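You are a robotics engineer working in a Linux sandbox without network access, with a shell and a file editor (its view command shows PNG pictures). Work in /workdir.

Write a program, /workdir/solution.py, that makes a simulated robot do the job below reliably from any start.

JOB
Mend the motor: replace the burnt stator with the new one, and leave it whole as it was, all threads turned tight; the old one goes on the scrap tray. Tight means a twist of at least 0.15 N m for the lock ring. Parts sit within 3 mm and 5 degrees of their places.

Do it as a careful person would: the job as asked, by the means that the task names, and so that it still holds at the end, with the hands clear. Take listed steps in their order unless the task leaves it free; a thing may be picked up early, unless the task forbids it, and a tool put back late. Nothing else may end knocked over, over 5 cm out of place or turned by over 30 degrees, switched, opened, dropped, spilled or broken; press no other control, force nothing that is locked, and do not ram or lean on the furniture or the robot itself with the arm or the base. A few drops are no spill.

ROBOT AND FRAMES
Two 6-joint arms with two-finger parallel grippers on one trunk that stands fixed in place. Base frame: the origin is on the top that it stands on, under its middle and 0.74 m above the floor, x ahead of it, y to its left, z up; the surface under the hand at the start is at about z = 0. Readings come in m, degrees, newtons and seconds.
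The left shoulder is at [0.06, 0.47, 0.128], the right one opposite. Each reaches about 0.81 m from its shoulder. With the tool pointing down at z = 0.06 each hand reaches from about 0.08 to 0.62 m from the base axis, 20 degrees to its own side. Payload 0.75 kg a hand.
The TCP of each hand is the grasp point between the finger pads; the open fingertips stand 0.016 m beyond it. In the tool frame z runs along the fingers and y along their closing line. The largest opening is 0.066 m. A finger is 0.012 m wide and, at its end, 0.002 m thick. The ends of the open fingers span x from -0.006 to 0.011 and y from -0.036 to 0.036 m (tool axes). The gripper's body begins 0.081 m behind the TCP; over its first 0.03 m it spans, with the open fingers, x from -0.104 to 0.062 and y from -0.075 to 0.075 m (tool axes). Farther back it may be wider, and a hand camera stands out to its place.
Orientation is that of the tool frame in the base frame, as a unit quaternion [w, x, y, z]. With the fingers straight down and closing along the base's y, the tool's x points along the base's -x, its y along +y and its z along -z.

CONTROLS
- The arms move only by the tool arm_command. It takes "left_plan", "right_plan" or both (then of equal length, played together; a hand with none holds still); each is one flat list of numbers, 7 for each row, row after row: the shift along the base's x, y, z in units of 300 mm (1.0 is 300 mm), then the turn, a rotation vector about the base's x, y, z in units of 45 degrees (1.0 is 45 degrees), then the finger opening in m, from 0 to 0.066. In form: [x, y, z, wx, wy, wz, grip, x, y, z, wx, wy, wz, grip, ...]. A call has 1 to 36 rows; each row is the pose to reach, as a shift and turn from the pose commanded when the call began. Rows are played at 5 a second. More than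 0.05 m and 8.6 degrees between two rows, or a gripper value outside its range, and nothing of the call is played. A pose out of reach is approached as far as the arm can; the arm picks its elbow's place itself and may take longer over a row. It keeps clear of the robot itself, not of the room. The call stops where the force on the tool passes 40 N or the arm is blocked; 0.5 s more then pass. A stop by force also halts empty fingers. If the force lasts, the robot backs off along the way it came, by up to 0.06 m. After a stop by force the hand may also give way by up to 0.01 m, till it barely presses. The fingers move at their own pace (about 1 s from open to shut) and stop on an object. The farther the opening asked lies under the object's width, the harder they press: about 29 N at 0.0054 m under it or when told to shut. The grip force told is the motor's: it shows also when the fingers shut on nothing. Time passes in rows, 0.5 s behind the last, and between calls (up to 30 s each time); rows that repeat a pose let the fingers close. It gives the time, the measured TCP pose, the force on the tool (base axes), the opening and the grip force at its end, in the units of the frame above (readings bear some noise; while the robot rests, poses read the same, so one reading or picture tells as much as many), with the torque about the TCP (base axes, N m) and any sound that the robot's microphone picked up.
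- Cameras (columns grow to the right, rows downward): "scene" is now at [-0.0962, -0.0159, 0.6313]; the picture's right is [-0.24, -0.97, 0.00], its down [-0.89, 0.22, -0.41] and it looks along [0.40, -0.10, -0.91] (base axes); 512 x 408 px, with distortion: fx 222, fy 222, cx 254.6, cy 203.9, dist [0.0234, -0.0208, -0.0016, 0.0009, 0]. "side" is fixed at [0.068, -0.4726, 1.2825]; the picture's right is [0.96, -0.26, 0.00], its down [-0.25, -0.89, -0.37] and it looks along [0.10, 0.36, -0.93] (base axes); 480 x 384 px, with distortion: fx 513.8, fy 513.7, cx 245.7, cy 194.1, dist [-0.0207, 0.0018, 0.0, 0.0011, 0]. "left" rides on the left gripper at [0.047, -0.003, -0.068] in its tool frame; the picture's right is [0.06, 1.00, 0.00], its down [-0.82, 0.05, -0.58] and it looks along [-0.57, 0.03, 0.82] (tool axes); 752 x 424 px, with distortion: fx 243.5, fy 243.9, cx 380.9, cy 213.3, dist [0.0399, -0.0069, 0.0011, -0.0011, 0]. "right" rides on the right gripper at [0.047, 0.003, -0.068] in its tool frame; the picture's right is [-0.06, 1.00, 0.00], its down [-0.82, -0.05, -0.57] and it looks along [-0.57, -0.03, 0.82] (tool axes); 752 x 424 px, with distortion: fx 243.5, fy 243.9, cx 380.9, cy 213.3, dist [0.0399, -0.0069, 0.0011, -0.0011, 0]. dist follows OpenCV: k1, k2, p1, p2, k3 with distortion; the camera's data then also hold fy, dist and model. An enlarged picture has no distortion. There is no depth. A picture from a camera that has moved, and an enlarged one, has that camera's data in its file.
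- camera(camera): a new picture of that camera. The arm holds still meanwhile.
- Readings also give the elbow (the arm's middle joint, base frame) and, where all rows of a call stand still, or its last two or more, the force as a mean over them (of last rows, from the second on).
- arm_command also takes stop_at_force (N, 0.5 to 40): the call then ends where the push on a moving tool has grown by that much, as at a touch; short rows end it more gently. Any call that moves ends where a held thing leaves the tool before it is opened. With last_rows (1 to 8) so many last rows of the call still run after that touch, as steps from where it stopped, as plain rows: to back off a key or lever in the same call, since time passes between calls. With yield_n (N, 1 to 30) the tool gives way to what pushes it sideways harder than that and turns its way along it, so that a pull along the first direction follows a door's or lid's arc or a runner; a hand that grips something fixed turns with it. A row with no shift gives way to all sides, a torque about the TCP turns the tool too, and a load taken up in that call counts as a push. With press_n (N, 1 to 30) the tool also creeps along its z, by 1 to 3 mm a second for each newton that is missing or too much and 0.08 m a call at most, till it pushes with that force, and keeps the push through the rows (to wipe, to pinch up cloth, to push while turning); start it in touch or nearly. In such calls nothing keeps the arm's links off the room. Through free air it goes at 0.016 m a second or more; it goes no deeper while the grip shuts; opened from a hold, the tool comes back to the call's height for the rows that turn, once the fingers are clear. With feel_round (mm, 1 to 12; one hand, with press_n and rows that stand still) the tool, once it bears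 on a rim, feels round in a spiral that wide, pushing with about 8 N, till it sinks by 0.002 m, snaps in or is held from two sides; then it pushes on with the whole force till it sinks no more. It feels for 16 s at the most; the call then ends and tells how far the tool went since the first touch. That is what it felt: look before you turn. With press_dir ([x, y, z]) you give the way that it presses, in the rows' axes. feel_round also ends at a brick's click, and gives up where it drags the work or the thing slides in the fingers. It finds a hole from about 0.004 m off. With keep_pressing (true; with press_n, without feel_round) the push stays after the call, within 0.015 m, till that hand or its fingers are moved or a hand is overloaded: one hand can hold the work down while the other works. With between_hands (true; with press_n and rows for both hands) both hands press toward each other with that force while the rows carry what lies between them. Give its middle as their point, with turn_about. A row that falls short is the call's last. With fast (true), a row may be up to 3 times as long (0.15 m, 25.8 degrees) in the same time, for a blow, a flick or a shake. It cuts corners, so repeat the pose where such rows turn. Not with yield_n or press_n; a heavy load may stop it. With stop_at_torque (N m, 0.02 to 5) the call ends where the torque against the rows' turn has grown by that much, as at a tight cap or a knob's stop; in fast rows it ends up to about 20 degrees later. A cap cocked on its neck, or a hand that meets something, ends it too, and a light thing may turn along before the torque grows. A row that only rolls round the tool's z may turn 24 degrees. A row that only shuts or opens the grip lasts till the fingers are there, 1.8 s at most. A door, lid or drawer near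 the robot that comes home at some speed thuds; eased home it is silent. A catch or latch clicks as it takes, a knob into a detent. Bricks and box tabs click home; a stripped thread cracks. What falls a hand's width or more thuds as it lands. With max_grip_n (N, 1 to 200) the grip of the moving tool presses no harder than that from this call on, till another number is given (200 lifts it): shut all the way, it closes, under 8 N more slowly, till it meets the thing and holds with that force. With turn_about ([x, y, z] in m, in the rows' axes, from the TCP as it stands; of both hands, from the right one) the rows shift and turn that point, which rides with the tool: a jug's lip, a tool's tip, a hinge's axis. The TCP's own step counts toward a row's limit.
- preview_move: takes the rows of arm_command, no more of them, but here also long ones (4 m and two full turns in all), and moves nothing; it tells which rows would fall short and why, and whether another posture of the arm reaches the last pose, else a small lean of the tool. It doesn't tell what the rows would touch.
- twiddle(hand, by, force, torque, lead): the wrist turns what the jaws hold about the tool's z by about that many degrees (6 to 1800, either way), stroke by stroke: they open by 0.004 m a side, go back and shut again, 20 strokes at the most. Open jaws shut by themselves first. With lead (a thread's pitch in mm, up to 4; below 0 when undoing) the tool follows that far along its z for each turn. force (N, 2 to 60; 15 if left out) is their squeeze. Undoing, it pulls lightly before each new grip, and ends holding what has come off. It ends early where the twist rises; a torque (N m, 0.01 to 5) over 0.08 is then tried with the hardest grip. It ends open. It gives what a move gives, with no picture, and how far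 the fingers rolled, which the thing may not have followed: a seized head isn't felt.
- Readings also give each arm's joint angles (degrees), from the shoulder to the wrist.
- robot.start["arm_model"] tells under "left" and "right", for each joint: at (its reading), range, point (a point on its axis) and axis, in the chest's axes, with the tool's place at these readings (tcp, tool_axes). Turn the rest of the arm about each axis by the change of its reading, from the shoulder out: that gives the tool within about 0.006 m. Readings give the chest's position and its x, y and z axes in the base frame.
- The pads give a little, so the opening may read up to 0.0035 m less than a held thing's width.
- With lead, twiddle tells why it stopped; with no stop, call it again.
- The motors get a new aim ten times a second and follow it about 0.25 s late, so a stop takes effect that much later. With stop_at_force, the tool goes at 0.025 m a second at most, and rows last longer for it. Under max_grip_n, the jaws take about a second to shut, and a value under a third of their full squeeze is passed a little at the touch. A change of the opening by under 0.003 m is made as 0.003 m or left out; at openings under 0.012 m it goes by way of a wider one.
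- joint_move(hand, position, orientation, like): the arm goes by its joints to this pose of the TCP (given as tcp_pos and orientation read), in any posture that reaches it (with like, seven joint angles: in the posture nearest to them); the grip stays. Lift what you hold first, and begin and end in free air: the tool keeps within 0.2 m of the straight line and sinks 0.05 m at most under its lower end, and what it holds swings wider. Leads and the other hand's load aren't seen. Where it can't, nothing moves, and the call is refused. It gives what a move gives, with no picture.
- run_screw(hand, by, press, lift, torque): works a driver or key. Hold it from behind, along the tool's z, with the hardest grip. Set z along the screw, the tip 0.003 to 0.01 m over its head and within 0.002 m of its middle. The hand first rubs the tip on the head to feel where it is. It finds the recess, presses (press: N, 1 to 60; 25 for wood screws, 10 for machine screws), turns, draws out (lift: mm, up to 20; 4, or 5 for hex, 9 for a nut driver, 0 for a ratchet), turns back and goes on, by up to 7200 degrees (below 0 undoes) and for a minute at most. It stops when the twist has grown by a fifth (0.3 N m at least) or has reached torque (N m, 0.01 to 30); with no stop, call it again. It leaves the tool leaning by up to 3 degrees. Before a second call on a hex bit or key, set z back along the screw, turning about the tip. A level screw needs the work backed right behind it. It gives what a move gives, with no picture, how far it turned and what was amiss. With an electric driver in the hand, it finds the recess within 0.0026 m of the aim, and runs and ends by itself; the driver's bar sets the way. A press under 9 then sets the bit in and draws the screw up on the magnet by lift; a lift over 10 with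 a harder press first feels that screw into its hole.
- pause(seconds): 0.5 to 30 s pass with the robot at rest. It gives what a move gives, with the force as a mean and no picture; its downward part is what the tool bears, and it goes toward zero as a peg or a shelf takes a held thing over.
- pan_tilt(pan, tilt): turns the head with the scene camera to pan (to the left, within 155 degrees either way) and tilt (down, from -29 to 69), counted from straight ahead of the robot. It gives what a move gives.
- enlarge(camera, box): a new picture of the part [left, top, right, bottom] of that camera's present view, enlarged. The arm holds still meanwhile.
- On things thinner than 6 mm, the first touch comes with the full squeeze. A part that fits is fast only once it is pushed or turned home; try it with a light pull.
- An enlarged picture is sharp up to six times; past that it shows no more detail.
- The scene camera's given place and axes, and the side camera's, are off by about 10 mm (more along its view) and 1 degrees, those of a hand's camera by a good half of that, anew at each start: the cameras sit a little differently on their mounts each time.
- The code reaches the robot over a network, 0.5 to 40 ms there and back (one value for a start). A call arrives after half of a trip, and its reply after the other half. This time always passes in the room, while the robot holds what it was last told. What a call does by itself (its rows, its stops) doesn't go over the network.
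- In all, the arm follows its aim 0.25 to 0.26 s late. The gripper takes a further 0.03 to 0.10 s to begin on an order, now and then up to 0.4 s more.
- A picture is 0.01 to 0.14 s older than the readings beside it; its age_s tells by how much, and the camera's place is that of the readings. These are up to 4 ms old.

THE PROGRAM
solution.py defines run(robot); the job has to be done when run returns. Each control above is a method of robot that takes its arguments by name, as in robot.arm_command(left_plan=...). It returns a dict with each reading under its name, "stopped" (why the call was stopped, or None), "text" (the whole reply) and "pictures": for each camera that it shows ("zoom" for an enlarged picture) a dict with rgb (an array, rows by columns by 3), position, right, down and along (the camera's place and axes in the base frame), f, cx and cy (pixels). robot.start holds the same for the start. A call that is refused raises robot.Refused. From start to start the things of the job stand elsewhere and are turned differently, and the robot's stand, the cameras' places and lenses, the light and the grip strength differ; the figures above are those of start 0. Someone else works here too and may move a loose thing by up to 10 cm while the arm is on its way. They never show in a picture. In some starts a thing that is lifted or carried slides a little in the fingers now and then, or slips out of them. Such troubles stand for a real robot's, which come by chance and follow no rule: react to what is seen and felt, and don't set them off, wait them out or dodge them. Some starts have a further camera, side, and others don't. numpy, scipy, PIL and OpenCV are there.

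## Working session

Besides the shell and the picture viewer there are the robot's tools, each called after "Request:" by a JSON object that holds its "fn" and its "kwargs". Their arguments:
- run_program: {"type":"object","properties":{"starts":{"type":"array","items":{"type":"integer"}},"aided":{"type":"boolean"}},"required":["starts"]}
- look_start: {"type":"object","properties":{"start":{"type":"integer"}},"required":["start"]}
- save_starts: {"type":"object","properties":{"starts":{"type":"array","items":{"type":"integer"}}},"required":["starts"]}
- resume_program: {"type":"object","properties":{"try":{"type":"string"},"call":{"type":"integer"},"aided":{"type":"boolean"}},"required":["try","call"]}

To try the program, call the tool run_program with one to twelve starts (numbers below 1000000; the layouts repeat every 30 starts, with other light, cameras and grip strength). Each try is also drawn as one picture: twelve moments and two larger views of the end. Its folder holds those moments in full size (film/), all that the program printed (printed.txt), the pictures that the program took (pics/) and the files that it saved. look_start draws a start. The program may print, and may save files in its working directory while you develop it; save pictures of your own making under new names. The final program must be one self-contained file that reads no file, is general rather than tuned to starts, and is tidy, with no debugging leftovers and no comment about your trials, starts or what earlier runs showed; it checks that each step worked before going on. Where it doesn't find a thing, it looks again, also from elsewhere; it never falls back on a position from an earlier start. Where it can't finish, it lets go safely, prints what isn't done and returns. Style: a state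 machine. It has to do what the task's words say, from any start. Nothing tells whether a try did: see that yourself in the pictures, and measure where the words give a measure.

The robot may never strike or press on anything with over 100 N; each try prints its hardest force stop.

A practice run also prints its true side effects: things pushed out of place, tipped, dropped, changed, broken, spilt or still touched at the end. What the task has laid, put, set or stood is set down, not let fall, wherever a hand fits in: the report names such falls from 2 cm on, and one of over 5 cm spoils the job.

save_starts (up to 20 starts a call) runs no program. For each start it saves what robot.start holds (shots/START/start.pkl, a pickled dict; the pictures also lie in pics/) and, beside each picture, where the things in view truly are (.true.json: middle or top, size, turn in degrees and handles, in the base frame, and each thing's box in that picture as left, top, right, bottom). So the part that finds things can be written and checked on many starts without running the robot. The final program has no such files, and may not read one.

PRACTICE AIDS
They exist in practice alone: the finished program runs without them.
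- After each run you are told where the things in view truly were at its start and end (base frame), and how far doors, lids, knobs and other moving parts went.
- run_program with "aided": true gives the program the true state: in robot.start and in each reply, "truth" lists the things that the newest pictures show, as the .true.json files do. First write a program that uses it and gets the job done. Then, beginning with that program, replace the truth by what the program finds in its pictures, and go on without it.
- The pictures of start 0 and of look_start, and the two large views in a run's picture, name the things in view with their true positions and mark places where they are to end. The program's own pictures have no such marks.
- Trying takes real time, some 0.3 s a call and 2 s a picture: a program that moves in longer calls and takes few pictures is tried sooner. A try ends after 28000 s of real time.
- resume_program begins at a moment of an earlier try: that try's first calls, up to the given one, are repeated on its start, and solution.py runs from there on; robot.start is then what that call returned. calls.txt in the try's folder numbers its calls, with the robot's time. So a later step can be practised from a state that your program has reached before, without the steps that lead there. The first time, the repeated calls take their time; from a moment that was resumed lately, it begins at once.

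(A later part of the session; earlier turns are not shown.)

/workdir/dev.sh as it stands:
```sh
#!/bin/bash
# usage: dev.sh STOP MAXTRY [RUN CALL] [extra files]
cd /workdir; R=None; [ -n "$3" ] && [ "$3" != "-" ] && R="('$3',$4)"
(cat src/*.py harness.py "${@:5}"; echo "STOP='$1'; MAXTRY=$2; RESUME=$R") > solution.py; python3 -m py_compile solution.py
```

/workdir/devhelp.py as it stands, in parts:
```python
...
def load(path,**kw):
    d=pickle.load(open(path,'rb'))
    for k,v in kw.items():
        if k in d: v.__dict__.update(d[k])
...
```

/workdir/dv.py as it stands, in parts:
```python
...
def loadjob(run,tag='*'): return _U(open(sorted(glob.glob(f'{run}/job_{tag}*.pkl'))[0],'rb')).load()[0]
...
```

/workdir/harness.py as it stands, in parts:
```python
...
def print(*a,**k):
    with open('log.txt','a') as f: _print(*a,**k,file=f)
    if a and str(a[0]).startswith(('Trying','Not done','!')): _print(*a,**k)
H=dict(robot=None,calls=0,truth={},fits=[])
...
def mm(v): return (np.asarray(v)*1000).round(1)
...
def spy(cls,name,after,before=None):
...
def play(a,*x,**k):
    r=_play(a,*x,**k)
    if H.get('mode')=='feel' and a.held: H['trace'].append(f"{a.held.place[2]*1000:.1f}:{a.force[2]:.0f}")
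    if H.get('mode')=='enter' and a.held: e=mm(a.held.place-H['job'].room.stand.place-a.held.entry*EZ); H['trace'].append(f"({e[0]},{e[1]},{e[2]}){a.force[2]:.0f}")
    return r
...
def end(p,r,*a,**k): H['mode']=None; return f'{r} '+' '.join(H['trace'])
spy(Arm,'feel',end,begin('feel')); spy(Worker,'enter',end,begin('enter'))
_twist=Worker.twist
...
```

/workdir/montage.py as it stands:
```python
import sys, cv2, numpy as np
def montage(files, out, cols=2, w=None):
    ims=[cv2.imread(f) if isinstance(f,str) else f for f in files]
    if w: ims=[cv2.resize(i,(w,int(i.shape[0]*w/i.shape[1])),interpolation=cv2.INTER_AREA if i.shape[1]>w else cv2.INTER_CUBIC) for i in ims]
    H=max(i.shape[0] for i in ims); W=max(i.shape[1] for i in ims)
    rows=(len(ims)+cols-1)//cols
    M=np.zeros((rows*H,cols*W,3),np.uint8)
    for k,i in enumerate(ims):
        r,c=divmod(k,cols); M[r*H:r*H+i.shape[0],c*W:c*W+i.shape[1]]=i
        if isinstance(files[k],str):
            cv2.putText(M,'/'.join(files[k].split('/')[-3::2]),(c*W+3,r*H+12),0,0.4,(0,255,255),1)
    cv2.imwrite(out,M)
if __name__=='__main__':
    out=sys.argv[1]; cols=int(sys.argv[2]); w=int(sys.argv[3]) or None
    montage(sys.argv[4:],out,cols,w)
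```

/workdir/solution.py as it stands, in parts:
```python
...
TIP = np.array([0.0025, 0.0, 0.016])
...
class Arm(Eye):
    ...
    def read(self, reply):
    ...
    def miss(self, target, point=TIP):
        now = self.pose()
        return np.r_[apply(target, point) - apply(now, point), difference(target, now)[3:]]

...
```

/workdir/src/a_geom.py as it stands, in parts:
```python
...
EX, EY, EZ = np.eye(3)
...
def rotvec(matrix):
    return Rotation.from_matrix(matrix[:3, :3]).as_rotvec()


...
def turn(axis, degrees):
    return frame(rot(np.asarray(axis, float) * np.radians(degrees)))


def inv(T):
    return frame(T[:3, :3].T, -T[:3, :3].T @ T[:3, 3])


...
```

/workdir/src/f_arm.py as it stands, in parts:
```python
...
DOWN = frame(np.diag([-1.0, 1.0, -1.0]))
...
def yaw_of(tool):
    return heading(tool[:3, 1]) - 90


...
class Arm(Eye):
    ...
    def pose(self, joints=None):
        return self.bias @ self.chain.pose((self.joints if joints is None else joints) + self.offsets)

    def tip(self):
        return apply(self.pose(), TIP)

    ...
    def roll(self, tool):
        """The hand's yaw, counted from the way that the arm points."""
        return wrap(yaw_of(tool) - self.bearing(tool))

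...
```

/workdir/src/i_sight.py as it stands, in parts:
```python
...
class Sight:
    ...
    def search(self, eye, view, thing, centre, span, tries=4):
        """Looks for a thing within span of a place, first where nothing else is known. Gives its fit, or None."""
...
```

Request:
{"fn": "run_program", "kwargs": {"starts": [3,4,5,6,7,8,9,10,11,12,13,14], "aided": true}}

```text
start 3: the program ran to its end; ended at 805 s after 627 calls; force stops 0; side effects: none; picture: runs/034_start3/film.png
truly, at the start (base frame, m): thrust stand middle [0.198, 0.006, 0.043], turned -94.0 degrees; new stator middle [0.184, 0.227, 0.012], turned -78.0 degrees; propeller rotor middle [0.198, 0.006, 0.087], turned -94.0 degrees; wire guard middle [0.198, 0.006, 0.085], turned -94.0 degrees; scrap tray top [0.219, -0.198, 0.004], turned -89.0 degrees; motor leaflet middle [0.458, 0.126, 0.133], turned -89.0 degrees; scrap tray middle [0.219, -0.198, 0.014], turned -89.0 degrees; spares tray middle [0.184, 0.227, 0.007], turned -78.0 degrees
truly, at the end (base frame, m): thrust stand middle [0.197, 0.006, 0.043], turned -94.0 degrees; new stator middle [0.197, 0.006, 0.069], turned -64.0 degrees; lock ring middle [0.197, 0.006, 0.08], turned -127.0 degrees; propeller rotor middle [0.197, 0.006, 0.087], turned -94.0 degrees; wire guard middle [0.197, 0.006, 0.085], turned -94.0 degrees; burnt stator middle [0.226, -0.199, 0.012], turned -150.0 degrees; scrap tray top [0.219, -0.198, 0.004], turned -89.0 degrees; motor leaflet middle [0.458, 0.126, 0.133], turned -89.0 degrees; spares tray middle [0.184, 0.227, 0.007], turned -78.0 degrees; scrap tray middle [0.219, -0.198, 0.014], turned -89.0 degrees
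!== END call 627 t=805.3 real 1222s cpu 39s

start 4: the program ran to its end; ended at 804 s after 663 calls; force stops 0; side effects: none; picture: runs/034_start4/film.png
truly, at the start (base frame, m): thrust stand middle [0.197, -0.001, 0.043], turned -83.0 degrees; new stator middle [0.301, 0.214, 0.012], turned -96.0 degrees; lock ring middle [0.197, -0.001, 0.08], turned -83.0 degrees; propeller rotor middle [0.197, -0.001, 0.087], turned -83.0 degrees; wire guard middle [0.197, -0.001, 0.085], turned -83.0 degrees; scrap tray top [0.275, -0.26, 0.004], turned -110.0 degrees; motor leaflet middle [0.528, 0.026, 0.133], turned -79.0 degrees; scrap tray middle [0.275, -0.26, 0.014], turned -110.0 degrees; spares tray middle [0.301, 0.214, 0.007], turned -96.0 degrees
truly, at the end (base frame, m): thrust stand middle [0.197, -0.001, 0.043], turned -83.0 degrees; new stator middle [0.197, -0.001, 0.069], turned -82.0 degrees; lock ring middle [0.197, -0.001, 0.08], turned 52.0 degrees; propeller rotor middle [0.197, -0.001, 0.087], turned -83.0 degrees; wire guard middle [0.197, -0.001, 0.085], turned -83.0 degrees; burnt stator middle [0.277, -0.26, 0.012], turned -105.0 degrees; scrap tray top [0.275, -0.26, 0.004], turned -110.0 degrees; scrap tray middle [0.275, -0.26, 0.014], turned -110.0 degrees; spares tray middle [0.301, 0.214, 0.007], turned -96.0 degrees
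Trying to unscrew the lock ring: the fingers don't get round the lock ring.
!== END call 663 t=803.7 real 1217s cpu 39s

start 5: the program ran to its end; ended at 766 s after 639 calls; force stops 0; side effects: none; picture: runs/034_start5/film.png
truly, at the start (base frame, m): thrust stand middle [0.194, -0.05, 0.043], turned -103.0 degrees; new stator middle [0.226, 0.239, 0.012], turned -58.0 degrees; propeller rotor middle [0.194, -0.05, 0.087], turned -103.0 degrees; wire guard middle [0.194, -0.05, 0.085], turned -103.0 degrees; scrap tray top [0.217, -0.336, 0.004], turned -71.0 degrees; motor leaflet middle [0.465, -0.042, 0.133], turned -82.0 degrees; scrap tray middle [0.217, -0.336, 0.014], turned -71.0 degrees; spares tray middle [0.226, 0.239, 0.007], turned -58.0 degrees
truly, at the end (base frame, m): thrust stand middle [0.194, -0.05, 0.043], turned -103.0 degrees; new stator middle [0.194, -0.05, 0.069], turned -65.0 degrees; lock ring middle [0.194, -0.05, 0.08], turned -47.0 degrees; propeller rotor middle [0.194, -0.05, 0.087], turned 84.0 degrees; wire guard middle [0.194, -0.05, 0.085], turned -103.0 degrees; burnt stator middle [0.223, -0.336, 0.012], turned -64.0 degrees; scrap tray top [0.217, -0.336, 0.004], turned -71.0 degrees; scrap tray middle [0.217, -0.336, 0.014], turned -71.0 degrees; spares tray middle [0.226, 0.239, 0.007], turned -58.0 degrees
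Trying to push the rotor on: the right arm was stopped: stopped in row 10 (right hand): the held thing left the tool; the commanded pose is now the measured one.
!== END call 639 t=766.4 real 1247s cpu 44s

start 6: the program ran to its end; ended at 719 s after 596 calls; force stops 0; side effects: none; picture: runs/034_start6/film.png
truly, at the start (base frame, m): thrust stand middle [0.204, -0.094, 0.043], turned -100.0 degrees; new stator middle [0.347, 0.223, 0.012], turned -73.0 degrees; propeller rotor middle [0.204, -0.094, 0.087], turned -100.0 degrees; wire guard middle [0.204, -0.094, 0.085], turned -100.0 degrees; scrap tray top [0.262, -0.297, 0.004], turned -84.0 degrees; scrap tray middle [0.262, -0.297, 0.014], turned -84.0 degrees; motor leaflet middle [0.476, -0.152, 0.133], turned -92.0 degrees; spares tray middle [0.347, 0.223, 0.007], turned -73.0 degrees
truly, at the end (base frame, m): thrust stand middle [0.204, -0.094, 0.043], turned -100.0 degrees; new stator middle [0.204, -0.094, 0.069], turned -100.0 degrees; lock ring middle [0.204, -0.094, 0.08], turned -128.0 degrees; propeller rotor middle [0.204, -0.094, 0.087], turned -96.0 degrees; wire guard middle [0.204, -0.094, 0.085], turned -100.0 degrees; burnt stator middle [0.263, -0.298, 0.012], turned -91.0 degrees; scrap tray top [0.262, -0.297, 0.004], turned -84.0 degrees; scrap tray middle [0.262, -0.297, 0.014], turned -84.0 degrees; spares tray middle [0.347, 0.223, 0.007], turned -73.0 degrees; motor leaflet middle [0.476, -0.152, 0.133], turned -92.0 degrees
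!== END call 596 t=719.4 real 1122s cpu 36s

start 7: the program ran to its end; ended at 755 s after 622 calls; force stops 0; side effects: none; picture: runs/034_start7/film.png
truly, at the start (base frame, m): thrust stand middle [0.192, 0.038, 0.043], turned -82.0 degrees; new stator middle [0.284, 0.249, 0.012], turned -75.0 degrees; propeller rotor middle [0.192, 0.038, 0.087], turned -82.0 degrees; wire guard middle [0.192, 0.038, 0.085], turned -82.0 degrees; scrap tray top [0.317, -0.202, 0.004], turned -107.0 degrees; scrap tray middle [0.317, -0.202, 0.014], turned -107.0 degrees; motor leaflet middle [0.53, 0.089, 0.133], turned -87.0 degrees; spares tray middle [0.284, 0.249, 0.007], turned -75.0 degrees
truly, at the end (base frame, m): thrust stand middle [0.192, 0.038, 0.043], turned -82.0 degrees; new stator middle [0.192, 0.038, 0.069], turned -81.0 degrees; lock ring middle [0.192, 0.038, 0.08], turned -122.0 degrees; propeller rotor middle [0.192, 0.038, 0.087], turned -81.0 degrees; wire guard middle [0.192, 0.038, 0.085], turned 8.0 degrees; burnt stator middle [0.315, -0.202, 0.012], turned -166.0 degrees; scrap tray top [0.317, -0.202, 0.004], turned -107.0 degrees; spares tray middle [0.284, 0.249, 0.007], turned -75.0 degrees; scrap tray middle [0.317, -0.202, 0.014], turned -107.0 degrees; motor leaflet middle [0.53, 0.089, 0.133], turned -87.0 degrees
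Trying to push the rotor on: the left arm was stopped: stopped in row 7 (left hand): the held thing left the tool; the commanded pose is now the measured one.
Trying to push the guard on: the wire guard isn't seen where it was expected.
!== END call 622 t=755.1 real 1220s cpu 44s

start 8: the program ran to its end; ended at 766 s after 640 calls; force stops 0; side effects: none; picture: runs/034_start8/film.png
truly, at the start (base frame, m): thrust stand middle [0.243, -0.026, 0.043], turned -114.0 degrees; new stator middle [0.295, 0.237, 0.012], turned -72.0 degrees; lock ring middle [0.243, -0.026, 0.08], turned -114.0 degrees; propeller rotor middle [0.243, -0.026, 0.087], turned -114.0 degrees; wire guard middle [0.243, -0.026, 0.085], turned -114.0 degrees; burnt stator middle [0.243, -0.026, 0.069], turned -114.0 degrees; scrap tray top [0.367, -0.334, 0.004], turned -83.0 degrees; motor leaflet middle [0.539, 0.035, 0.133], turned -83.0 degrees; scrap tray middle [0.367, -0.334, 0.014], turned -83.0 degrees; spares tray middle [0.295, 0.237, 0.007], turned -72.0 degrees
truly, at the end (base frame, m): thrust stand middle [0.243, -0.026, 0.043], turned -114.0 degrees; new stator middle [0.243, -0.025, 0.069], turned -113.0 degrees; lock ring middle [0.243, -0.026, 0.08], turned 33.0 degrees; propeller rotor middle [0.243, -0.026, 0.087], turned -110.0 degrees; wire guard middle [0.243, -0.026, 0.085], turned -114.0 degrees; burnt stator middle [0.369, -0.333, 0.012], turned -135.0 degrees; scrap tray top [0.367, -0.334, 0.004], turned -83.0 degrees; scrap tray middle [0.367, -0.334, 0.014], turned -83.0 degrees; spares tray middle [0.295, 0.237, 0.007], turned -72.0 degrees
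!== END call 640 t=766.2 real 1285s cpu 39s

start 9: the program ran to its end; ended at 389 s after 260 calls; force stops 0; side effects: none; picture: runs/034_start9/film.png
truly, at the start (base frame, m): thrust stand middle [0.221, -0.063, 0.043], turned -103.0 degrees; new stator middle [0.255, 0.213, 0.012], turned -96.0 degrees; lock ring middle [0.221, -0.063, 0.08], turned -103.0 degrees; propeller rotor middle [0.221, -0.063, 0.087], turned -103.0 degrees; wire guard middle [0.221, -0.063, 0.085], turned -103.0 degrees; scrap tray top [0.25, -0.29, 0.004], turned -124.0 degrees; motor leaflet middle [0.484, -0.07, 0.133], turned -87.0 degrees; scrap tray middle [0.25, -0.29, 0.014], turned -124.0 degrees; spares tray middle [0.255, 0.213, 0.007], turned -96.0 degrees
truly, at the end (base frame, m): thrust stand middle [0.221, -0.063, 0.043], turned -103.0 degrees; new stator middle [0.255, 0.213, 0.012], turned -96.0 degrees; lock ring middle [0.306, -0.2, 0.005], turned -87.0 degrees; propeller rotor middle [0.057, -0.232, 0.027], turned 18.0 degrees; wire guard middle [0.416, -0.488, 0.073], turned -138.0 degrees; burnt stator middle [0.221, -0.063, 0.069], turned -101.0 degrees; scrap tray top [0.25, -0.29, 0.004], turned -124.0 degrees; spares tray middle [0.255, 0.213, 0.007], turned -96.0 degrees; scrap tray middle [0.25, -0.29, 0.014], turned -124.0 degrees; motor leaflet middle [0.484, -0.07, 0.133], turned -87.0 degrees
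Trying to put the burnt stator on the scrap tray: the right arm was stopped: stopped in row 10 (right hand): the held thing left the tool; the commanded pose is now the measured one.
Trying to get back to a safe pose: the left arm was stopped: left hand out of reach, approached as far as the arm can.
Trying to put the burnt stator on the scrap tray: the burnt stator isn't seen where it was expected.
Trying to get back to a safe pose: the left arm was stopped: left hand out of reach, approached as far as the arm can.
!== RECOVER call 260 t=388.9 real 610s cpu 46s

start 10: the program ran to its end; ended at 472 s after 369 calls; force stops 0; side effects: km burnt was dropped, not set down; picture: runs/034_start10/film.png
truly, at the start (base frame, m): thrust stand middle [0.26, 0.037, 0.043], turned -93.0 degrees; new stator middle [0.275, 0.28, 0.012], turned -125.0 degrees; lock ring middle [0.26, 0.037, 0.08], turned -93.0 degrees; propeller rotor middle [0.26, 0.037, 0.087], turned -93.0 degrees; wire guard middle [0.26, 0.037, 0.085], turned -93.0 degrees; burnt stator middle [0.26, 0.037, 0.069], turned -93.0 degrees; scrap tray top [0.287, -0.206, 0.004], turned -98.0 degrees; spares tray middle [0.275, 0.28, 0.007], turned -125.0 degrees; motor leaflet middle [0.516, -0.086, 0.133], turned -93.0 degrees; scrap tray middle [0.287, -0.206, 0.014], turned -98.0 degrees
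truly, at the end (base frame, m): thrust stand middle [0.26, 0.039, 0.043], turned -92.0 degrees; new stator middle [0.275, 0.28, 0.012], turned -125.0 degrees; lock ring middle [0.403, 0.249, 0.005], turned -171.0 degrees; propeller rotor middle [0.158, 0.186, 0.027], turned 159.0 degrees; wire guard middle [0.43, 0.454, 0.073], turned -52.0 degrees; burnt stator middle [0.144, -0.073, 0.015], turned -20.0 degrees; scrap tray top [0.287, -0.206, 0.004], turned -98.0 degrees; spares tray middle [0.275, 0.28, 0.007], turned -125.0 degrees; scrap tray middle [0.287, -0.206, 0.014], turned -98.0 degrees; motor leaflet middle [0.516, -0.086, 0.133], turned -93.0 degrees
Trying to put the burnt stator on the scrap tray: the right arm was stopped: stopped in row 7 (right hand): the held thing left the tool; the commanded pose is now the measured one.
Trying to get back to a safe pose: the burnt stator isn't seen anywhere.
Trying to put the burnt stator on the scrap tray: the burnt stator isn't seen where it was expected.
Trying to get back to a safe pose: the burnt stator isn't seen anywhere.
!== RECOVER call 369 t=471.4 real 706s cpu 53s

start 11: the program ran to its end; ended at 777 s after 629 calls; force stops 0; side effects: none; picture: runs/034_start11/film.png
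truly, at the start (base frame, m): thrust stand middle [0.285, -0.005, 0.043], turned -140.0 degrees; new stator middle [0.352, 0.252, 0.012], turned -65.0 degrees; lock ring middle [0.285, -0.005, 0.08], turned -140.0 degrees; propeller rotor middle [0.285, -0.005, 0.087], turned -140.0 degrees; wire guard middle [0.285, -0.005, 0.085], turned -140.0 degrees; scrap tray top [0.278, -0.267, 0.004], turned -51.0 degrees; motor leaflet middle [0.554, -0.074, 0.133], turned -89.0 degrees; scrap tray middle [0.278, -0.267, 0.014], turned -51.0 degrees; spares tray middle [0.352, 0.252, 0.007], turned -65.0 degrees
truly, at the end (base frame, m): thrust stand middle [0.285, -0.005, 0.043], turned -140.0 degrees; new stator middle [0.285, -0.006, 0.069], turned -51.0 degrees; lock ring middle [0.285, -0.005, 0.08], turned 20.0 degrees; propeller rotor middle [0.285, -0.005, 0.087], turned -142.0 degrees; wire guard middle [0.285, -0.005, 0.085], turned -140.0 degrees; burnt stator middle [0.283, -0.265, 0.012], turned 178.0 degrees; scrap tray top [0.278, -0.267, 0.004], turned -51.0 degrees; scrap tray middle [0.278, -0.267, 0.014], turned -51.0 degrees; spares tray middle [0.352, 0.252, 0.007], turned -65.0 degrees
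!== END call 629 t=777.4 real 1284s cpu 40s

start 12: the program ran to its end; ended at 766 s after 630 calls; force stops 0; side effects: none; picture: runs/034_start12/film.png
truly, at the start (base frame, m): thrust stand middle [0.196, 0.067, 0.043], turned -110.0 degrees; new stator middle [0.247, 0.282, 0.012], turned -76.0 degrees; propeller rotor middle [0.196, 0.067, 0.087], turned -110.0 degrees; wire guard middle [0.196, 0.067, 0.085], turned -110.0 degrees; scrap tray top [0.212, -0.177, 0.004], turned -86.0 degrees; motor leaflet middle [0.466, 0.085, 0.133], turned -91.0 degrees; scrap tray middle [0.212, -0.177, 0.014], turned -86.0 degrees; spares tray middle [0.247, 0.282, 0.007], turned -76.0 degrees
truly, at the end (base frame, m): thrust stand middle [0.196, 0.067, 0.043], turned -110.0 degrees; new stator middle [0.196, 0.067, 0.069], turned -72.0 degrees; lock ring middle [0.196, 0.067, 0.08], turned 59.0 degrees; propeller rotor middle [0.196, 0.067, 0.087], turned -111.0 degrees; wire guard middle [0.196, 0.067, 0.085], turned 160.0 degrees; burnt stator middle [0.214, -0.175, 0.012], turned -135.0 degrees; scrap tray top [0.212, -0.177, 0.004], turned -86.0 degrees; spares tray middle [0.247, 0.282, 0.007], turned -76.0 degrees; scrap tray middle [0.212, -0.177, 0.014], turned -86.0 degrees; motor leaflet middle [0.466, 0.085, 0.133], turned -91.0 degrees
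!== END call 630 t=765.8 real 1274s cpu 39s

start 13: the program ran to its end; ended at 732 s after 605 calls; force stops 0; side effects: none; picture: runs/034_start13/film.png
truly, at the start (base frame, m): thrust stand middle [0.306, -0.054, 0.043], turned -102.0 degrees; new stator middle [0.343, 0.178, 0.012], turned -109.0 degrees; lock ring middle [0.306, -0.054, 0.08], turned -102.0 degrees; propeller rotor middle [0.306, -0.054, 0.087], turned -102.0 degrees; wire guard middle [0.306, -0.054, 0.085], turned -102.0 degrees; burnt stator middle [0.306, -0.054, 0.069], turned -102.0 degrees; scrap tray top [0.288, -0.309, 0.004], turned -73.0 degrees; scrap tray middle [0.288, -0.309, 0.014], turned -73.0 degrees; spares tray middle [0.343, 0.178, 0.007], turned -109.0 degrees; motor leaflet middle [0.558, -0.03, 0.133], turned -87.0 degrees
truly, at the end (base frame, m): thrust stand middle [0.306, -0.054, 0.043], turned -102.0 degrees; new stator middle [0.307, -0.054, 0.069], turned -132.0 degrees; lock ring middle [0.306, -0.054, 0.08], turned -135.0 degrees; propeller rotor middle [0.306, -0.054, 0.087], turned -98.0 degrees; wire guard middle [0.306, -0.054, 0.085], turned -102.0 degrees; burnt stator middle [0.291, -0.309, 0.012], turned -135.0 degrees; scrap tray top [0.288, -0.309, 0.004], turned -73.0 degrees; scrap tray middle [0.288, -0.309, 0.014], turned -73.0 degrees; spares tray middle [0.343, 0.178, 0.007], turned -109.0 degrees
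!== END call 605 t=732.5 real 1215s cpu 38s

start 14: the program ran to its end; ended at 725 s after 590 calls; force stops 0; side effects: none; picture: runs/034_start14/film.png
truly, at the start (base frame, m): thrust stand middle [0.263, 0.073, 0.043], turned -122.0 degrees; new stator middle [0.337, 0.332, 0.012], turned -109.0 degrees; propeller rotor middle [0.263, 0.073, 0.087], turned -122.0 degrees; wire guard middle [0.263, 0.073, 0.085], turned -122.0 degrees; scrap tray top [0.38, -0.225, 0.004], turned -102.0 degrees; scrap tray middle [0.38, -0.225, 0.014], turned -102.0 degrees; spares tray middle [0.337, 0.332, 0.007], turned -109.0 degrees; motor leaflet middle [0.542, 0.094, 0.133], turned -95.0 degrees
truly, at the end (base frame, m): thrust stand middle [0.263, 0.074, 0.043], turned -122.0 degrees; new stator middle [0.264, 0.074, 0.069], turned -151.0 degrees; lock ring middle [0.263, 0.074, 0.08], turned -151.0 degrees; propeller rotor middle [0.263, 0.074, 0.087], turned -123.0 degrees; wire guard middle [0.263, 0.074, 0.085], turned -122.0 degrees; burnt stator middle [0.377, -0.225, 0.012], turned -165.0 degrees; scrap tray top [0.381, -0.225, 0.004], turned -102.0 degrees; spares tray middle [0.337, 0.332, 0.007], turned -109.0 degrees; scrap tray middle [0.381, -0.225, 0.014], turned -102.0 degrees
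!== END call 590 t=724.8 real 1202s cpu 37s
```

```bash
cd /workdir && for s in 9 10; do echo "--- $s"; sed -n '/== SCRAP_STATOR/,$p' runs/034_start$s/log.txt | grep -v believed | cut -c1-210 | head -n 32; done; for s in 5 7; do echo "--- $s"; grep -B3 -A9 "left the tool.*None" runs/034_start$s/log.txt | cut -c1-210; done
```

```text
--- 9
== SCRAP_STATOR call 170 t=257.6 real 423s cpu 19s
  [173] fly: miss [-2.8 -1.7  2.6] r tip=[217.2 -68.2 114.6] roll=8 lean=[-1.4  1.1] F=[-2.  -6.2 -0.9] w=0.0659
  [174] stand: 0.92/2 corr [-0.1 -2.3  0. ] [ 0.3  0.3 -0. ] thrust stand [214.4 -69.9   0. ] yaw -12.9
  [178] stand: 0.86/2 corr [-0.  -0.  -0.5] [-0.1  0.   0.1] thrust stand [214.4 -69.9   0. ] yaw -12.9
  [178] locate: True 0.52/7 burnt stator [214.4 -69.9  62.2] yaw -12.9 moved [0. 0. 0.]
  [180] grip: tilt 0 hold [-0.4  0.7 -0.9] r tip=[215.  -70.5  66.3] roll=9 lean=[ 0.2 -0.3] F=[0.8 0.5 5.2] w=0.0296 part=[214.4 -69.9  62.2] lean 0.0 yaw -12.9
      [181] stopped in row 10 (right hand): the held thing left the tool; the commanded pose is now the measured one None
Trying to put the burnt stator on the scrap tray: the right arm was stopped: stopped in row 10 (right hand): the held thing left the tool; the commanded pose is now the measured one.
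== RECOVER call 181 t=277.1 real 446s cpu 24s
  [187] fly: miss [-2.5 -1.5 -6.2] r tip=[ 372.6 -468.5  256.2] roll=-1 lean=[-0.3 -0.3] F=[-5.   0.8 -3.6] w=0.0351
  [193] search: scene False 0.27/24 burnt stator [214.3 -69.8  93.7] yaw -13.0 moved [0. 0. 0.]
  [199] search: scene False 0.35/24 burnt stator [214.3 -69.8  93.7] yaw -13.0 moved [0. 0. 0.]
  [205] search: scene False 0.31/24 burnt stator [214.3 -69.8  93.7] yaw -13.0 moved [0. 0. 0.]
  [208] fly: miss [-1.8 -0.8 -0.2] r tip=[216.2 -69.  200.2] roll=0 lean=[-0.3 -0.2] F=[2.5 6.1 2.5] w=0.0659
  [211] search: right False 0.32/12 burnt stator [214.3 -69.8  93.7] yaw -13.0 moved [0. 0. 0.]
  [214] fly: miss [-0.6 -1.6 -4.2] r tip=[ 370.7 -468.4  254.2] roll=-1 lean=[-0.3 -0.3] F=[ 4.8 -0.3  3.1] w=0.0659
      [215] left hand out of reach, approached as far as the arm can: row 21 (row 21: the arm would meet the robot's body; short by 0.014 m and 3.0 degrees) None
Trying to get back to a safe pose: the left arm was stopped: left hand out of reach, approached as far as the arm can.
== RECOVER call 215 t=323.0 real 512s cpu 32s
== SCRAP_STATOR call 218 t=326.4 real 516s cpu 33s
  [221] fly: miss [1.2 2.7 0.1] l tip=[368.9 467.3 249.9] roll=0 lean=[ 0.  -0.3] F=[-5.  -0.9 -3.8] w=0.0659
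  [224] fly: miss [-1.7  0.2  1.9] r tip=[216.1 -70.  146.8] roll=8 lean=[-0.2  0.4] F=[3.2 7.9 0.9] w=0.0659
  [227] search: right False 0.21/12 burnt stator [214.3 -69.8  93.7] yaw -13.0 moved [0. 0. 0.]
Trying to put the burnt stator on the scrap tray: the burnt stator isn't seen where it was expected.
== RECOVER call 227 t=346.3 real 546s cpu 37s
  [232] fly: miss [-2.3 -1.6 -5.4] r tip=[ 372.4 -468.4  255.4] roll=-0 lean=[-0.3 -0.6] F=[5.  0.4 2.2] w=0.0659
  [238] search: scene False 0.27/24 burnt stator [214.3 -69.8  93.7] yaw -13.0 moved [0. 0. 0.]
  [244] search: scene False 0.34/24 burnt stator [214.3 -69.8  93.7] yaw -13.0 moved [0. 0. 0.]
  [250] search: scene False 0.45/24 burnt stator [214.3 -69.8  93.7] yaw -13.0 moved [0. 0. 0.]
  [253] fly: miss [-1.6  0.5  1.2] r tip=[215.9 -70.4 198.8] roll=-0 lean=[0.1 0.3] F=[ 1.3  2.  -0.5] w=0.0659
  [256] search: right False 0.30/12 burnt stator [214.3 -69.8  93.7] yaw -13.0 moved [0. 0. 0.]
  [259] fly: miss [-0.5 -2.2 -3.9] r tip=[ 370.6 -467.8  253.9] roll=-1 lean=[-0.4 -0.6] F=[5.5 0.3 2.6] w=0.0659
--- 10
== SCRAP_STATOR call 184 t=269.5 real 404s cpu 20s
  [186] fly: miss [-6.   4.1 -4.1] l tip=[376.  466.  254.1] roll=2 lean=[2.3 1.9] F=[-5.4  0.  -3.2] w=0.0381
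  [189] fly: miss [-0.9 -0.8  3.6] r tip=[238.1  29.8 206.4] roll=0 lean=[ -0.4 -19.8] F=[3.6 9.5 3.5] w=0.066
  [190] stand: 0.90/5 corr [-21.8 -12.6   1.1] [-0.3 -0.4  3.3] thrust stand [237.2  28.9  -0. ] yaw -2.3
  [193] fly: miss [-0.8  0.3 -0.3] r tip=[238.   28.6 117.5] roll=3 lean=[ -0.1 -10.1] F=[0.1 1.2 1.9] w=0.066
  [194] stand: 0.93/2 corr [-0.  -0.7 -0.2] [0.1 0.2 0. ] thrust stand [237.2  28.9  -0. ] yaw -2.3
  [198] stand: 0.91/2 corr [ 0.5 -0.  -0.4] [-0.1  0.1 -0. ] thrust stand [237.2  28.9  -0. ] yaw -2.3
  [198] locate: True 0.62/7 burnt stator [237.2  28.9  56.3] yaw -2.3 moved [ 0.   0.  -5.9]
  [200] grip: tilt 10 hold [-0.3  0.1 -0.7] r tip=[237.2  28.7  60.5] roll=2 lean=[ -0.2 -10. ] F=[1.  1.7 5.9] w=0.029 part=[237.2  28.9  56.3] lean 0.0 yaw -2.3
      [203] heard: thud 'thud'
      [203] stopped in row 7 (right hand): the held thing left the tool; the commanded pose is now the measured one 'thud'
Trying to put the burnt stator on the scrap tray: the right arm was stopped: stopped in row 7 (right hand): the held thing left the tool; the commanded pose is now the measured one.
== RECOVER call 203 t=304.4 real 453s cpu 25s
  [208] fly: miss [-2.3 -2.1 -5.4] r tip=[ 372.3 -467.8  255.4] roll=-1 lean=[-0.2 -0.7] F=[5.7 1.2 3.3] w=0.035
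  [214] search: scene False 0.29/24 burnt stator [191.1 -98.4 127.2] yaw -5.2 moved [0. 0. 0.]
  [220] search: scene False 0.26/24 burnt stator [191.1 -98.4 127.2] yaw -5.2 moved [0. 0. 0.]
  [226] search: scene False 0.24/24 burnt stator [191.1 -98.4 127.2] yaw -5.2 moved [0. 0. 0.]
  [229] fly: miss [ 0.5 -0.3  1.1] r tip=[190.6 -98.1 198.9] roll=-0 lean=[-0.2  0.2] F=[2.3 7.5 2.2] w=0.066
  [232] search: right False 0.23/12 burnt stator [191.1 -98.4 127.2] yaw -5.2 moved [0. 0. 0.]
  [234] fly: miss [-2.1  2.7 -4.1] r tip=[ 122.  -159.9  204.1] roll=1 lean=[  0.3 -20.1] F=[1.7 5.3 2.1] w=0.066
  [237] search: right False 0.30/12 burnt stator [191.1 -98.4 127.2] yaw -5.2 moved [0. 0. 0.]
  [239] fly: miss [ 0.5  0.4 -0.8] r tip=[ 149.5 -200.4  200.8] roll=0 lean=[-0.3 -0.1] F=[-1.7 -3.8 -1.7] w=0.066
  [242] search: right False 0.30/12 burnt stator [191.1 -98.4 127.2] yaw -5.2 moved [0. 0. 0.]
  [244] fly: miss [ 3.8 -1.8  4.9] r tip=[326.2   1.8 195.1] roll=-0 lean=[  0.3 -19.6] F=[-4.6 -8.2 -3.4] w=0.066
  [247] search: right False 0.25/12 burnt stator [191.1 -98.4 127.2] yaw -5.2 moved [0. 0. 0.]
  [249] fly: miss [-2.4 -0.5 -1.7] r tip=[ 332.4 -199.5  201.7] roll=0 lean=[-0.2  0.1] F=[5.8 5.7 1.6] w=0.066
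  [252] search: right False 0.10/12 burnt stator [191.1 -98.4 127.2] yaw -5.2 moved [0. 0. 0.]
  [255] fly: miss [-2.3 -0.9 -5. ] r tip=[ 372.3 -469.   255. ] roll=-0 lean=[-0.3 -0.2] F=[6.  0.3 3.3] w=0.066
  [257] fly: miss [-0.7 -0.5  0.4] l tip=[150.7 200.5 199.6] roll=-0 lean=[0.3 0. ] F=[ 3.2 -3.9  1.9] w=0.066
  [260] search: left False 0.28/12 burnt stator [191.1 -98.4 127.2] yaw -5.2 moved [0. 0. 0.]
  [262] fly: miss [ 0.1 -0.1  4.2] l tip=[329.9 200.1 195.8] roll=0 lean=[-0.   0.6] F=[-5.3  3.1 -2.9] w=0.066
  [265] search: left False 0.29/12 burnt stator [191.1 -98.4 127.2] yaw -5.2 moved [0. 0. 0.]
--- 5
  [487] search: right True 0.79/6 rotor [ 209.2 -210.1   -2.5] yaw 179.7 moved [-0.4  1.5 -2.1]
  [491] locate: True 0.83/1 rotor [ 209.5 -210.6   -0.7] yaw -179.4 moved [ 0.3 -0.5  1.8]
  [497] grip: tilt -8 hold [-0.3  1.1  1. ] r tip=[ 210.5 -210.7   44.8] roll=28 lean=[-0.2  8.2] F=[-0.8 -2.2 -0.3] w=0.0167 part=[ 209.5 -210.6   -0.7] lean 0.0 yaw -179.4
      [499] stopped in row 10 (right hand): the held thing left the tool; the commanded pose is now the measured one None
Trying to push the rotor on: the right arm was stopped: stopped in row 10 (right hand): the held thing left the tool; the commanded pose is now the measured one.
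== RECOVER call 499 t=630.1 real 1018s cpu 34s
  [504] fly: miss [-1.8 -4.1  0. ] r tip=[ 371.8 -465.9  250. ] roll=-0 lean=[0.6 0.2] F=[4.6 0.6 2.1] w=0.035
  [510] search: scene False 0.07/24 rotor [ 192.  -193.9   50.7] yaw 135.2 moved [0. 0. 0.]
  [516] search: scene False 0.34/24 rotor [ 192.  -193.9   50.7] yaw 135.2 moved [0. 0. 0.]
  [522] search: scene False 0.30/24 rotor [ 192.  -193.9   50.7] yaw 135.2 moved [0. 0. 0.]
  [525] fly: miss [ 0.7  0.3 -1.9] r tip=[ 191.3 -194.1  201.9] roll=-0 lean=[-0.2 -0.2] F=[1.1 5.4 2.6] w=0.066
  [527] search: right True 0.91/6 rotor [ 225.2 -204.5   -1.1] yaw 161.0 moved [ 33.2 -10.6 -51.8]
== ROTOR_ON call 527 t=654.9 real 1062s cpu 40s
--- 7
  [481] search: left True 0.94/6 rotor [146.6 246.8   0.9] yaw 76.3 moved [0.1 1.4 1.9]
  [485] locate: True 0.89/1 rotor [147.  246.3  -0.2] yaw 76.4 moved [ 0.4 -0.5 -1.1]
  [490] grip: tilt -8 hold [-1.3  0.3 -0.4] l tip=[145.6 246.3  44.1] roll=49 lean=[-0.5  8.1] F=[ 2.1 -3.9 -0.6] w=0.0168 part=[147.  246.3  -0.2] lean 0.0 yaw 76.4
      [492] stopped in row 7 (left hand): the held thing left the tool; the commanded pose is now the measured one None
Trying to push the rotor on: the left arm was stopped: stopped in row 7 (left hand): the held thing left the tool; the commanded pose is now the measured one.
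== RECOVER call 492 t=610.7 real 987s cpu 34s
  [497] fly: miss [-1.6  4.7  1.1] l tip=[371.5 465.5 248.9] roll=-1 lean=[-1.3  1.5] F=[-4.4 -1.  -3.4] w=0.0351
  [500] search: scene True 0.89/6 rotor [152.1 206.8  -0. ] yaw 90.7 moved [ 11.  -27.2 -65.1]
== ROTOR_ON call 500 t=622.2 real 1002s cpu 35s
  [503] fly: miss [ 1.  -0.2  0.1] l tip=[151.  207.   94.3] roll=65 lean=[-0.2  8.3] F=[-0.5 -0.8  3. ] w=0.0659
  [505] search: left True 0.85/6 rotor [154.6 208.7   0.5] yaw 90.1 moved [2.6 1.9 0.5]
  [509] locate: True 0.89/1 rotor [155.1 208.5  -0.3] yaw 90.5 moved [ 0.4 -0.2 -0.8]
  [513] grip: tilt -8 hold [-0.4 -0.7  0.1] l tip=[154.7 209.1  44.4] roll=64 lean=[0.2 8.4] F=[ 1.9 -4.3 -0.2] w=0.0168 part=[155.1 208.5  -0.3] lean 0.0 yaw 90.5
```

```bash
cd /workdir && grep -B6 -A9 "^Trying to push the guard" runs/034_start7/log.txt | cut -c1-210; echo; grep -B9 -A6 "^Trying" runs/034_start4/log.txt | cut -c1-210; echo; grep -h "moved \[" runs/034*/log.txt runs/032*/log.txt | python3 -c "
import sys,re
for l in sys.stdin:
    v=[float(x) for x in re.search(r'moved \[(.*)\]',l).group(1).split()]
    if (v[0]**2+v[1]**2)**.5>22: print(l[:150].rstrip())"; python3 -c "
import pickle;s=pickle.load(open('shots/0/start.pkl','rb'));m=s['arm_model']['right'];print(m['range']);print(m['axis']);print(m['point']);print(m['at'],m['tcp'])"
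```

```text
  [559] release: l tip=[195.6  40.6 102.7] roll=75 lean=[-2.5  8.8] F=[ -3.2   1.3 -13.1] w=0.0168 part=[195.7  39.   58.3] lean 2.2 yaw 97.5
  [561] stand: 0.93/2 corr [-0.2 -0.1  0. ] [-0.  0. -0.] thrust stand [195.5  40.8  -0. ] yaw 8.2
  [561] locate: True 0.92/1 rotor [195.5  40.8  60.1] yaw 98.1 moved [0.  0.  1.7]
== GUARD_ON call 561 t=677.2 real 1097s cpu 36s
  [564] fly: miss [ 0.5  5.2 -5.6] l tip=[428.6 459.8 183.3] roll=-1 lean=[ -2.5 -18.5] F=[ 6.3 -1.1  1.3] w=0.0659
  [566] search: left False 0.19/33 wire guard [429.  465.   -0.3] yaw 134.8 moved [0. 0. 0.]
Trying to push the guard on: the wire guard isn't seen where it was expected.
== RECOVER call 566 t=686.0 real 1111s cpu 38s
  [571] fly: miss [-1.5 -0.1 -1.7] l tip=[371.4 470.3 251.7] roll=-0 lean=[-0.1 -0.4] F=[-3.4  0.5 -2. ] w=0.0659
  [574] search: scene True 0.78/33 wire guard [336.2 462.4  -0.9] yaw 136.8 moved [-92.8  -2.6  -0.6]
== GUARD_ON call 574 t=694.6 real 1128s cpu 42s
  [577] fly: miss [ 0.8 -0.5  0.1] l tip=[335.4 462.9 177. ] roll=-101 lean=[ -0.3 -20.1] F=[4.4 1.6 1. ] w=0.0659
  [579] search: left True 0.86/33 wire guard [340.5 457.6   0.6] yaw 137.0 moved [ 4.3 -4.8  1.5]
  [583] locate: True 0.89/1 wire guard [340.5 457.7   0.8] yaw 137.3 moved [-0.   0.   0.2]
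  [585] grip: tilt 20 hold [ 0.2 -0.1 -0.8] l tip=[340.6 457.3 128.1] roll=-100 lean=[  0.4 -20.3] F=[ 1.7 -0.5  6. ] w=0.0231 part=[340.5 457.7   0.8] lean 0.0 yaw 137.3
  [588] fly: miss [-6.8  1.2  5.4] l tip=[202.1  39.2 258.9] roll=-62 lean=[  0.3 -18.6] F=[-3.4  7.9 -7. ] w=0.0231 part=[204.4  42.7 131.6] lean 1.7 yaw 98.3

  [85] feel: True 7.7:1 5.6:2 4.8:2 2.6:3 1.0:2 -0.7:2 -1.5:7
  [88] release: l tip=[360.8 485.2  45.5] roll=1 lean=[ 0.5 -0.8] F=[ 0.   0.6 -4.5] w=0.0166 part=[360.8 485.3  -0.3] lean 0.5 yaw 93.1
  [90] locate: True 0.88/1 rotor [359.8 485.5  -0.8] yaw 91.9 moved [-0.9  0.2 -0.5]
== RING_OFF call 90 t=125.8 real 190s cpu 18s
  [93] fly: miss [-4.1 -0.2  0.2] l tip=[374.  470.1 249.8] roll=-0 lean=[-0.2  0.3] F=[-5.  -0.1 -3.4] w=0.0317
  [95] fly: miss [-3.1 -0.2  0.1] r tip=[203.4  -6.3 129.1] roll=-6 lean=[-0.1  0.1] F=[-1.7 -4.8 -1. ] w=0.0659
  [96] stand: 0.92/2 corr [-0.  -0.1  0.2] [-0.2  0.1 -0.1] thrust stand [200.4  -6.5  -0. ] yaw 6.5
  [100] stand: 0.90/2 corr [ 0.7  1.4 -0.3] [ 0.1 -0.3 -0.3] thrust stand [200.4  -6.5  -0. ] yaw 6.5
  [100] locate: True 0.90/1 lock ring [200.4  -6.5  77.4] yaw 6.5 moved [0.  0.  0.2]
Trying to unscrew the lock ring: the fingers don't get round the lock ring.
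== RECOVER call 107 t=152.5 real 218s cpu 18s
== RING_OFF call 110 t=156.4 real 221s cpu 18s
  [113] fly: miss [ 0.2  0.3 -4.7] r tip=[200.2  -6.8 134.1] roll=-6 lean=[1.2 4.5] F=[-3.  -8.6 -2.4] w=0.0659
  [114] stand: 0.94/2 corr [-0.3 -1.2  0.3] [-0.   0.4  0.4] thrust stand [200.4  -6.5  -0. ] yaw 6.5
  [118] stand: 0.95/2 corr [ 0.2  1.4 -0.3] [ 0.  -0.4 -0.3] thrust stand [200.4  -6.5  -0. ] yaw 6.5
  [118] locate: True 0.89/1 lock ring [200.4  -6.5  77.4] yaw 6.5 moved [ 0.  0. -0.]

  [581] search: left True 0.84/33 wire guard [454.8 433.    1.9] yaw 47.9 moved [ 54.6 -56.3  -0.1]
  [196] search: right True 0.98/33 scrap tray [ 388.4 -230.8    0. ] yaw -11.3 moved [-21.9   3.8   0. ]
  [527] search: right True 0.91/6 rotor [ 225.2 -204.5   -1.1] yaw 161.0 moved [ 33.2 -10.6 -51.8]
  [500] search: scene True 0.89/6 rotor [152.1 206.8  -0. ] yaw 90.7 moved [ 11.  -27.2 -65.1]
  [574] search: scene True 0.78/33 wire guard [336.2 462.4  -0.9] yaw 136.8 moved [-92.8  -2.6  -0.6]
[[-175.0, 175.0], [-104.0, 70.0], [0.0, 0.0], [2.0, 178.0], [-175.0, 175.0], [-105.0, 126.0], [-175.0, 175.0]]
[[0.0, 0.0, 1.0], [-0.7905, 0.6124, 0.0], [0.0, 0.0, 0.0], [-0.7905, 0.6124, 0.0], [0.6023, 0.7774, 0.1814], [-0.7907, 0.6123, 0.001], [-0.013, -0.0152, -0.9998]]
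[[0.06, -0.47, -0.048], [0.06, -0.47, 0.0], [0.06, -0.47, 0.0], [0.1535, -0.3494, 0.2651], [0.2739, -0.1939, 0.3014], [0.3341, -0.1161, 0.3195], [0.3328, -0.1177, 0.2148]]
[52.24, 18.7, 0.0, 60.85, 0.06, 101.6, 51.59] [0.3316, -0.1192, 0.1198]
```

```bash
cd /workdir && sed -n '98,110p' runs/034_start4/calls.txt | cut -c1-260; python3 - <<'EOF'
from dv import *
j=loadjob('runs/034_start4','107'); a=j.right
print(a.tip(),a.roll(a.pose()),np.degrees(a.joints),np.degrees(a.offsets),a.force,a.torque,np.degrees(a.aim), j.room.ring.place, a.opening, np.degrees(rotvec(turn(EZ,-yaw_of(a.pose()))@a.pose()@inv(DOWN))))
EOF
sed -n '/== RING_OFF call 110/,/== SCRAP/p' runs/034_start4/log.txt | cut -c1-200 | head -20
```

```text
98 144.4 s arm_command
99 144.4 s camera
100 144.4 s enlarge
101 145.9 s arm_command
102 147.0 s arm_command
103 148.1 s arm_command
104 149.2 s arm_command
105 150.3 s arm_command
106 151.4 s arm_command
107 152.5 s arm_command
108 154.0 s pause
109 155.1 s arm_command
110 156.4 s arm_command
[ 0.2021 -0.0028  0.0853] -149.8590115742927 [ 72.5554  27.7024  74.2536   2.087   77.2629 146.8924] [ 0.0865  0.1738  0.1834 -1.871  -0.4135  2.5183] [ 2.   4.4 -0.8] [-0.05  0.06  0.04] [ 72.5845  27.8133  75.2331   2.1614  77.0324 146.7189] [ 0.2004 -0.0065  0.0774] 0.0381 [0.2704 0.7815 0.0018]
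== RING_OFF call 110 t=156.4 real 221s cpu 18s
  [113] fly: miss [ 0.2  0.3 -4.7] r tip=[200.2  -6.8 134.1] roll=-6 lean=[1.2 4.5] F=[-3.  -8.6 -2.4] w=0.0659
  [114] stand: 0.94/2 corr [-0.3 -1.2  0.3] [-0.   0.4  0.4] thrust stand [200.4  -6.5  -0. ] yaw 6.5
  [118] stand: 0.95/2 corr [ 0.2  1.4 -0.3] [ 0.  -0.4 -0.3] thrust stand [200.4  -6.5  -0. ] yaw 6.5
  [118] locate: True 0.89/1 lock ring [200.4  -6.5  77.4] yaw 6.5 moved [ 0.  0. -0.]
  [122] grip: tilt 0 hold [-0.3  0.2 -0.1] r tip=[200.1  -6.2  79.3] roll=-150 lean=[-0.2 -0.3] F=[ 2.   7.7 -0.1] w=0.0224 part=[200.4  -6.5  77.4] lean 0.0 yaw 6.5
75:-0.13/1.7 150:-0.13/2.6 225:-0.09/2.3 300:-0.15/1.4   [128] release: r tip=[199.1  -6.5  81.6] roll=149 lean=[ 2.5 -0.4] F=[1.1 7.6 1.7] w=0.0221 part=[199.   -6.9  79.7] lean 2.7 yaw -53.5
  [133] stand: 0.94/2 corr [-0.1  0.3  0.3] [ 0.2 -0.1  0.2] thrust stand [200.4  -6.5  -0. ] yaw 6.5
  [133] locate: True 0.95/1 lock ring [200.4  -6.5  78.2] yaw -53.5 moved [ 1.4  0.4 -1.6]
  [136] grip: tilt 0 hold [-0.3  0.4  0.7] r tip=[199.9  -6.3  80.8] roll=-150 lean=[ 0.1 -0. ] F=[-0.2 -1.1  1.2] w=0.0221 part=[200.4  -6.5  78.2] lean 0.0 yaw -53.5
75:-0.12/1.6 150:-0.12/2.5 225:-0.07/2.2 300:-0.09/1.0   [142] release: r tip=[199.2  -5.8  82.3] roll=149 lean=[ 1.9 -0.2] F=[ 2.2 10.2  0. ] w=0.0221 part=[199.3  -6.3  79.6] lean 1.8 yaw -113.7
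  [147] stand: 0.95/2 corr [-0.1 -0.   0.1] [-0.  0. -0.] thrust stand [200.4  -6.5  -0. ] yaw 6.5
  [147] locate: True 0.94/1 lock ring [200.4  -6.5  78.8] yaw -113.7 moved [ 1.  -0.2 -0.8]
  [153] grip: tilt 0 hold [-0.4  0.2 -0.6] r tip=[200.1  -6.1  80.2] roll=-150 lean=[-0.2 -0.3] F=[-0.5 -5.   0.9] w=0.0221 part=[200.4  -6.5  78.8] lean 0.0 yaw -113.7
75:-0.11/1.6 150:-0.13/2.5 225:-0.10/2.3 300:-0.07/1.4   [159] release: r tip=[199.2  -5.9  80.8] roll=149 lean=[ 0.8 -0.8] F=[1.5 7.9 2.8] w=0.0221 part=[199.   -6.4  79.4] lean 1.2 yaw -174.2
  [164] stand: 0.94/2 corr [ 0.  -0.1 -0.1] [-0.   0.1 -0.2] thrust stand [200.4  -6.5  -0. ] yaw 6.5
  [164] locate: True 0.92/1 lock ring [200.4  -6.5  79.7] yaw -174.2 moved [ 1.4 -0.1  0.3]
  [170] grip: tilt 0 hold [-0.4  0.4 -1.1] r tip=[199.8  -6.2  80.6] roll=-150 lean=[-0.1  0.1] F=[-2.3 -6.5  0.5] w=0.0221 part=[200.4  -6.5  79.7] lean 0.0 yaw -174.2
75:-0.12/1.4 150:-0.08/2.3 225:-0.05/1.9 300:-0.06/1.0   [178] feel: False 84.2:-2 85.8:-3 87.8:-2 89.1:-3
  [181] fly: miss [  0.    3.8 -10.5] r tip=[ 145.9 -207.9   41.4] roll=-87 lean=[-1.6  3.6] F=[1.6 1.5 0.8] w=0.0221 part=[ 146.4 -207.6   40.5] lean 3.8 yaw -115.3
```

```bash
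cd /workdir && python3 - <<'EOF'
p='harness.py'; s=open(p).read()
s=s.replace('''    if H.get('mode')=='enter' and''','''    if H.get('mode')=='settle': H['trace'].append(f"\\n       miss {mm(a.miss(*H['target'])[:3])} lag {np.degrees(a.aim-a.joints).round(2)} moved {np.degrees(a.joints-a.before).round(2)} slack {np.degrees(a.slack).round(2)} F={a.force}")
    if H.get('mode')=='enter' and''')
s=s.replace('''spy(Arm,'feel',end''','''def bs(a,target,point=TIP,**k): H['mode']='settle'; H['target']=(target,point); H['trace']=[f'miss {mm(a.miss(target,point)[:3])}']
def es(p,r,a,*x,**k):
    H['mode']=None; m=a.miss(*H['target'])
    return None if r or np.linalg.norm(m[:3])<(H.get('settle') or .003) else ' '.join(H['trace'])
spy(Arm,'settle',es,bs)
spy(Arm,'feel',end''')
open(p,'w').write(s)
EOF
./dev.sh RECOVER 1 034_start4 90; sed -i 's/^STOP=.*/&\nState.RECOVER; _g=Worker.grip\ndef g(*a):\n    _g(*a); raise Trouble("stop")\nWorker.grip=g/' solution.py; tail -n 6 solution.py
```

```text
    for t in job.room.things(): print('  believed',th(t))
STOP='RECOVER'; MAXTRY=1; RESUME=('034_start4',90)
State.RECOVER; _g=Worker.grip
def g(*a):
    _g(*a); raise Trouble("stop")
Worker.grip=g
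```

Request:
{"fn": "resume_program", "kwargs": {"try": "034_start4", "call": 90, "aided": true}}

```text
start 4: the program ran to its end; ended at 152 s after 17 calls; force stops 0; side effects: km lock is still touched; picture: runs/035_start4/film.png
truly, at the start (base frame, m): thrust stand middle [0.197, -0.001, 0.043], turned -83.0 degrees; new stator middle [0.301, 0.214, 0.012], turned -96.0 degrees; lock ring middle [0.197, -0.001, 0.08], turned -83.0 degrees; propeller rotor middle [0.197, -0.001, 0.087], turned -83.0 degrees; wire guard middle [0.197, -0.001, 0.085], turned -83.0 degrees; scrap tray top [0.275, -0.26, 0.004], turned -110.0 degrees; motor leaflet middle [0.528, 0.026, 0.133], turned -79.0 degrees; scrap tray middle [0.275, -0.26, 0.014], turned -110.0 degrees; spares tray middle [0.301, 0.214, 0.007], turned -96.0 degrees
truly, at the end (base frame, m): thrust stand middle [0.197, -0.001, 0.043], turned -83.0 degrees; new stator middle [0.301, 0.214, 0.012], turned -96.0 degrees; lock ring middle [0.197, -0.001, 0.08], turned -83.0 degrees; propeller rotor middle [0.355, 0.492, 0.027], turned -87.0 degrees; wire guard middle [0.483, -0.437, 0.073], turned -131.0 degrees; burnt stator middle [0.197, -0.001, 0.069], turned -83.0 degrees; scrap tray top [0.275, -0.26, 0.004], turned -110.0 degrees; spares tray middle [0.301, 0.214, 0.007], turned -96.0 degrees; scrap tray middle [0.275, -0.26, 0.014], turned -110.0 degrees; motor leaflet middle [0.528, 0.026, 0.133], turned -79.0 degrees
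Trying to unscrew the lock ring: stop.
!== RECOVER call 107 t=152.4 real 17s cpu 1s
```

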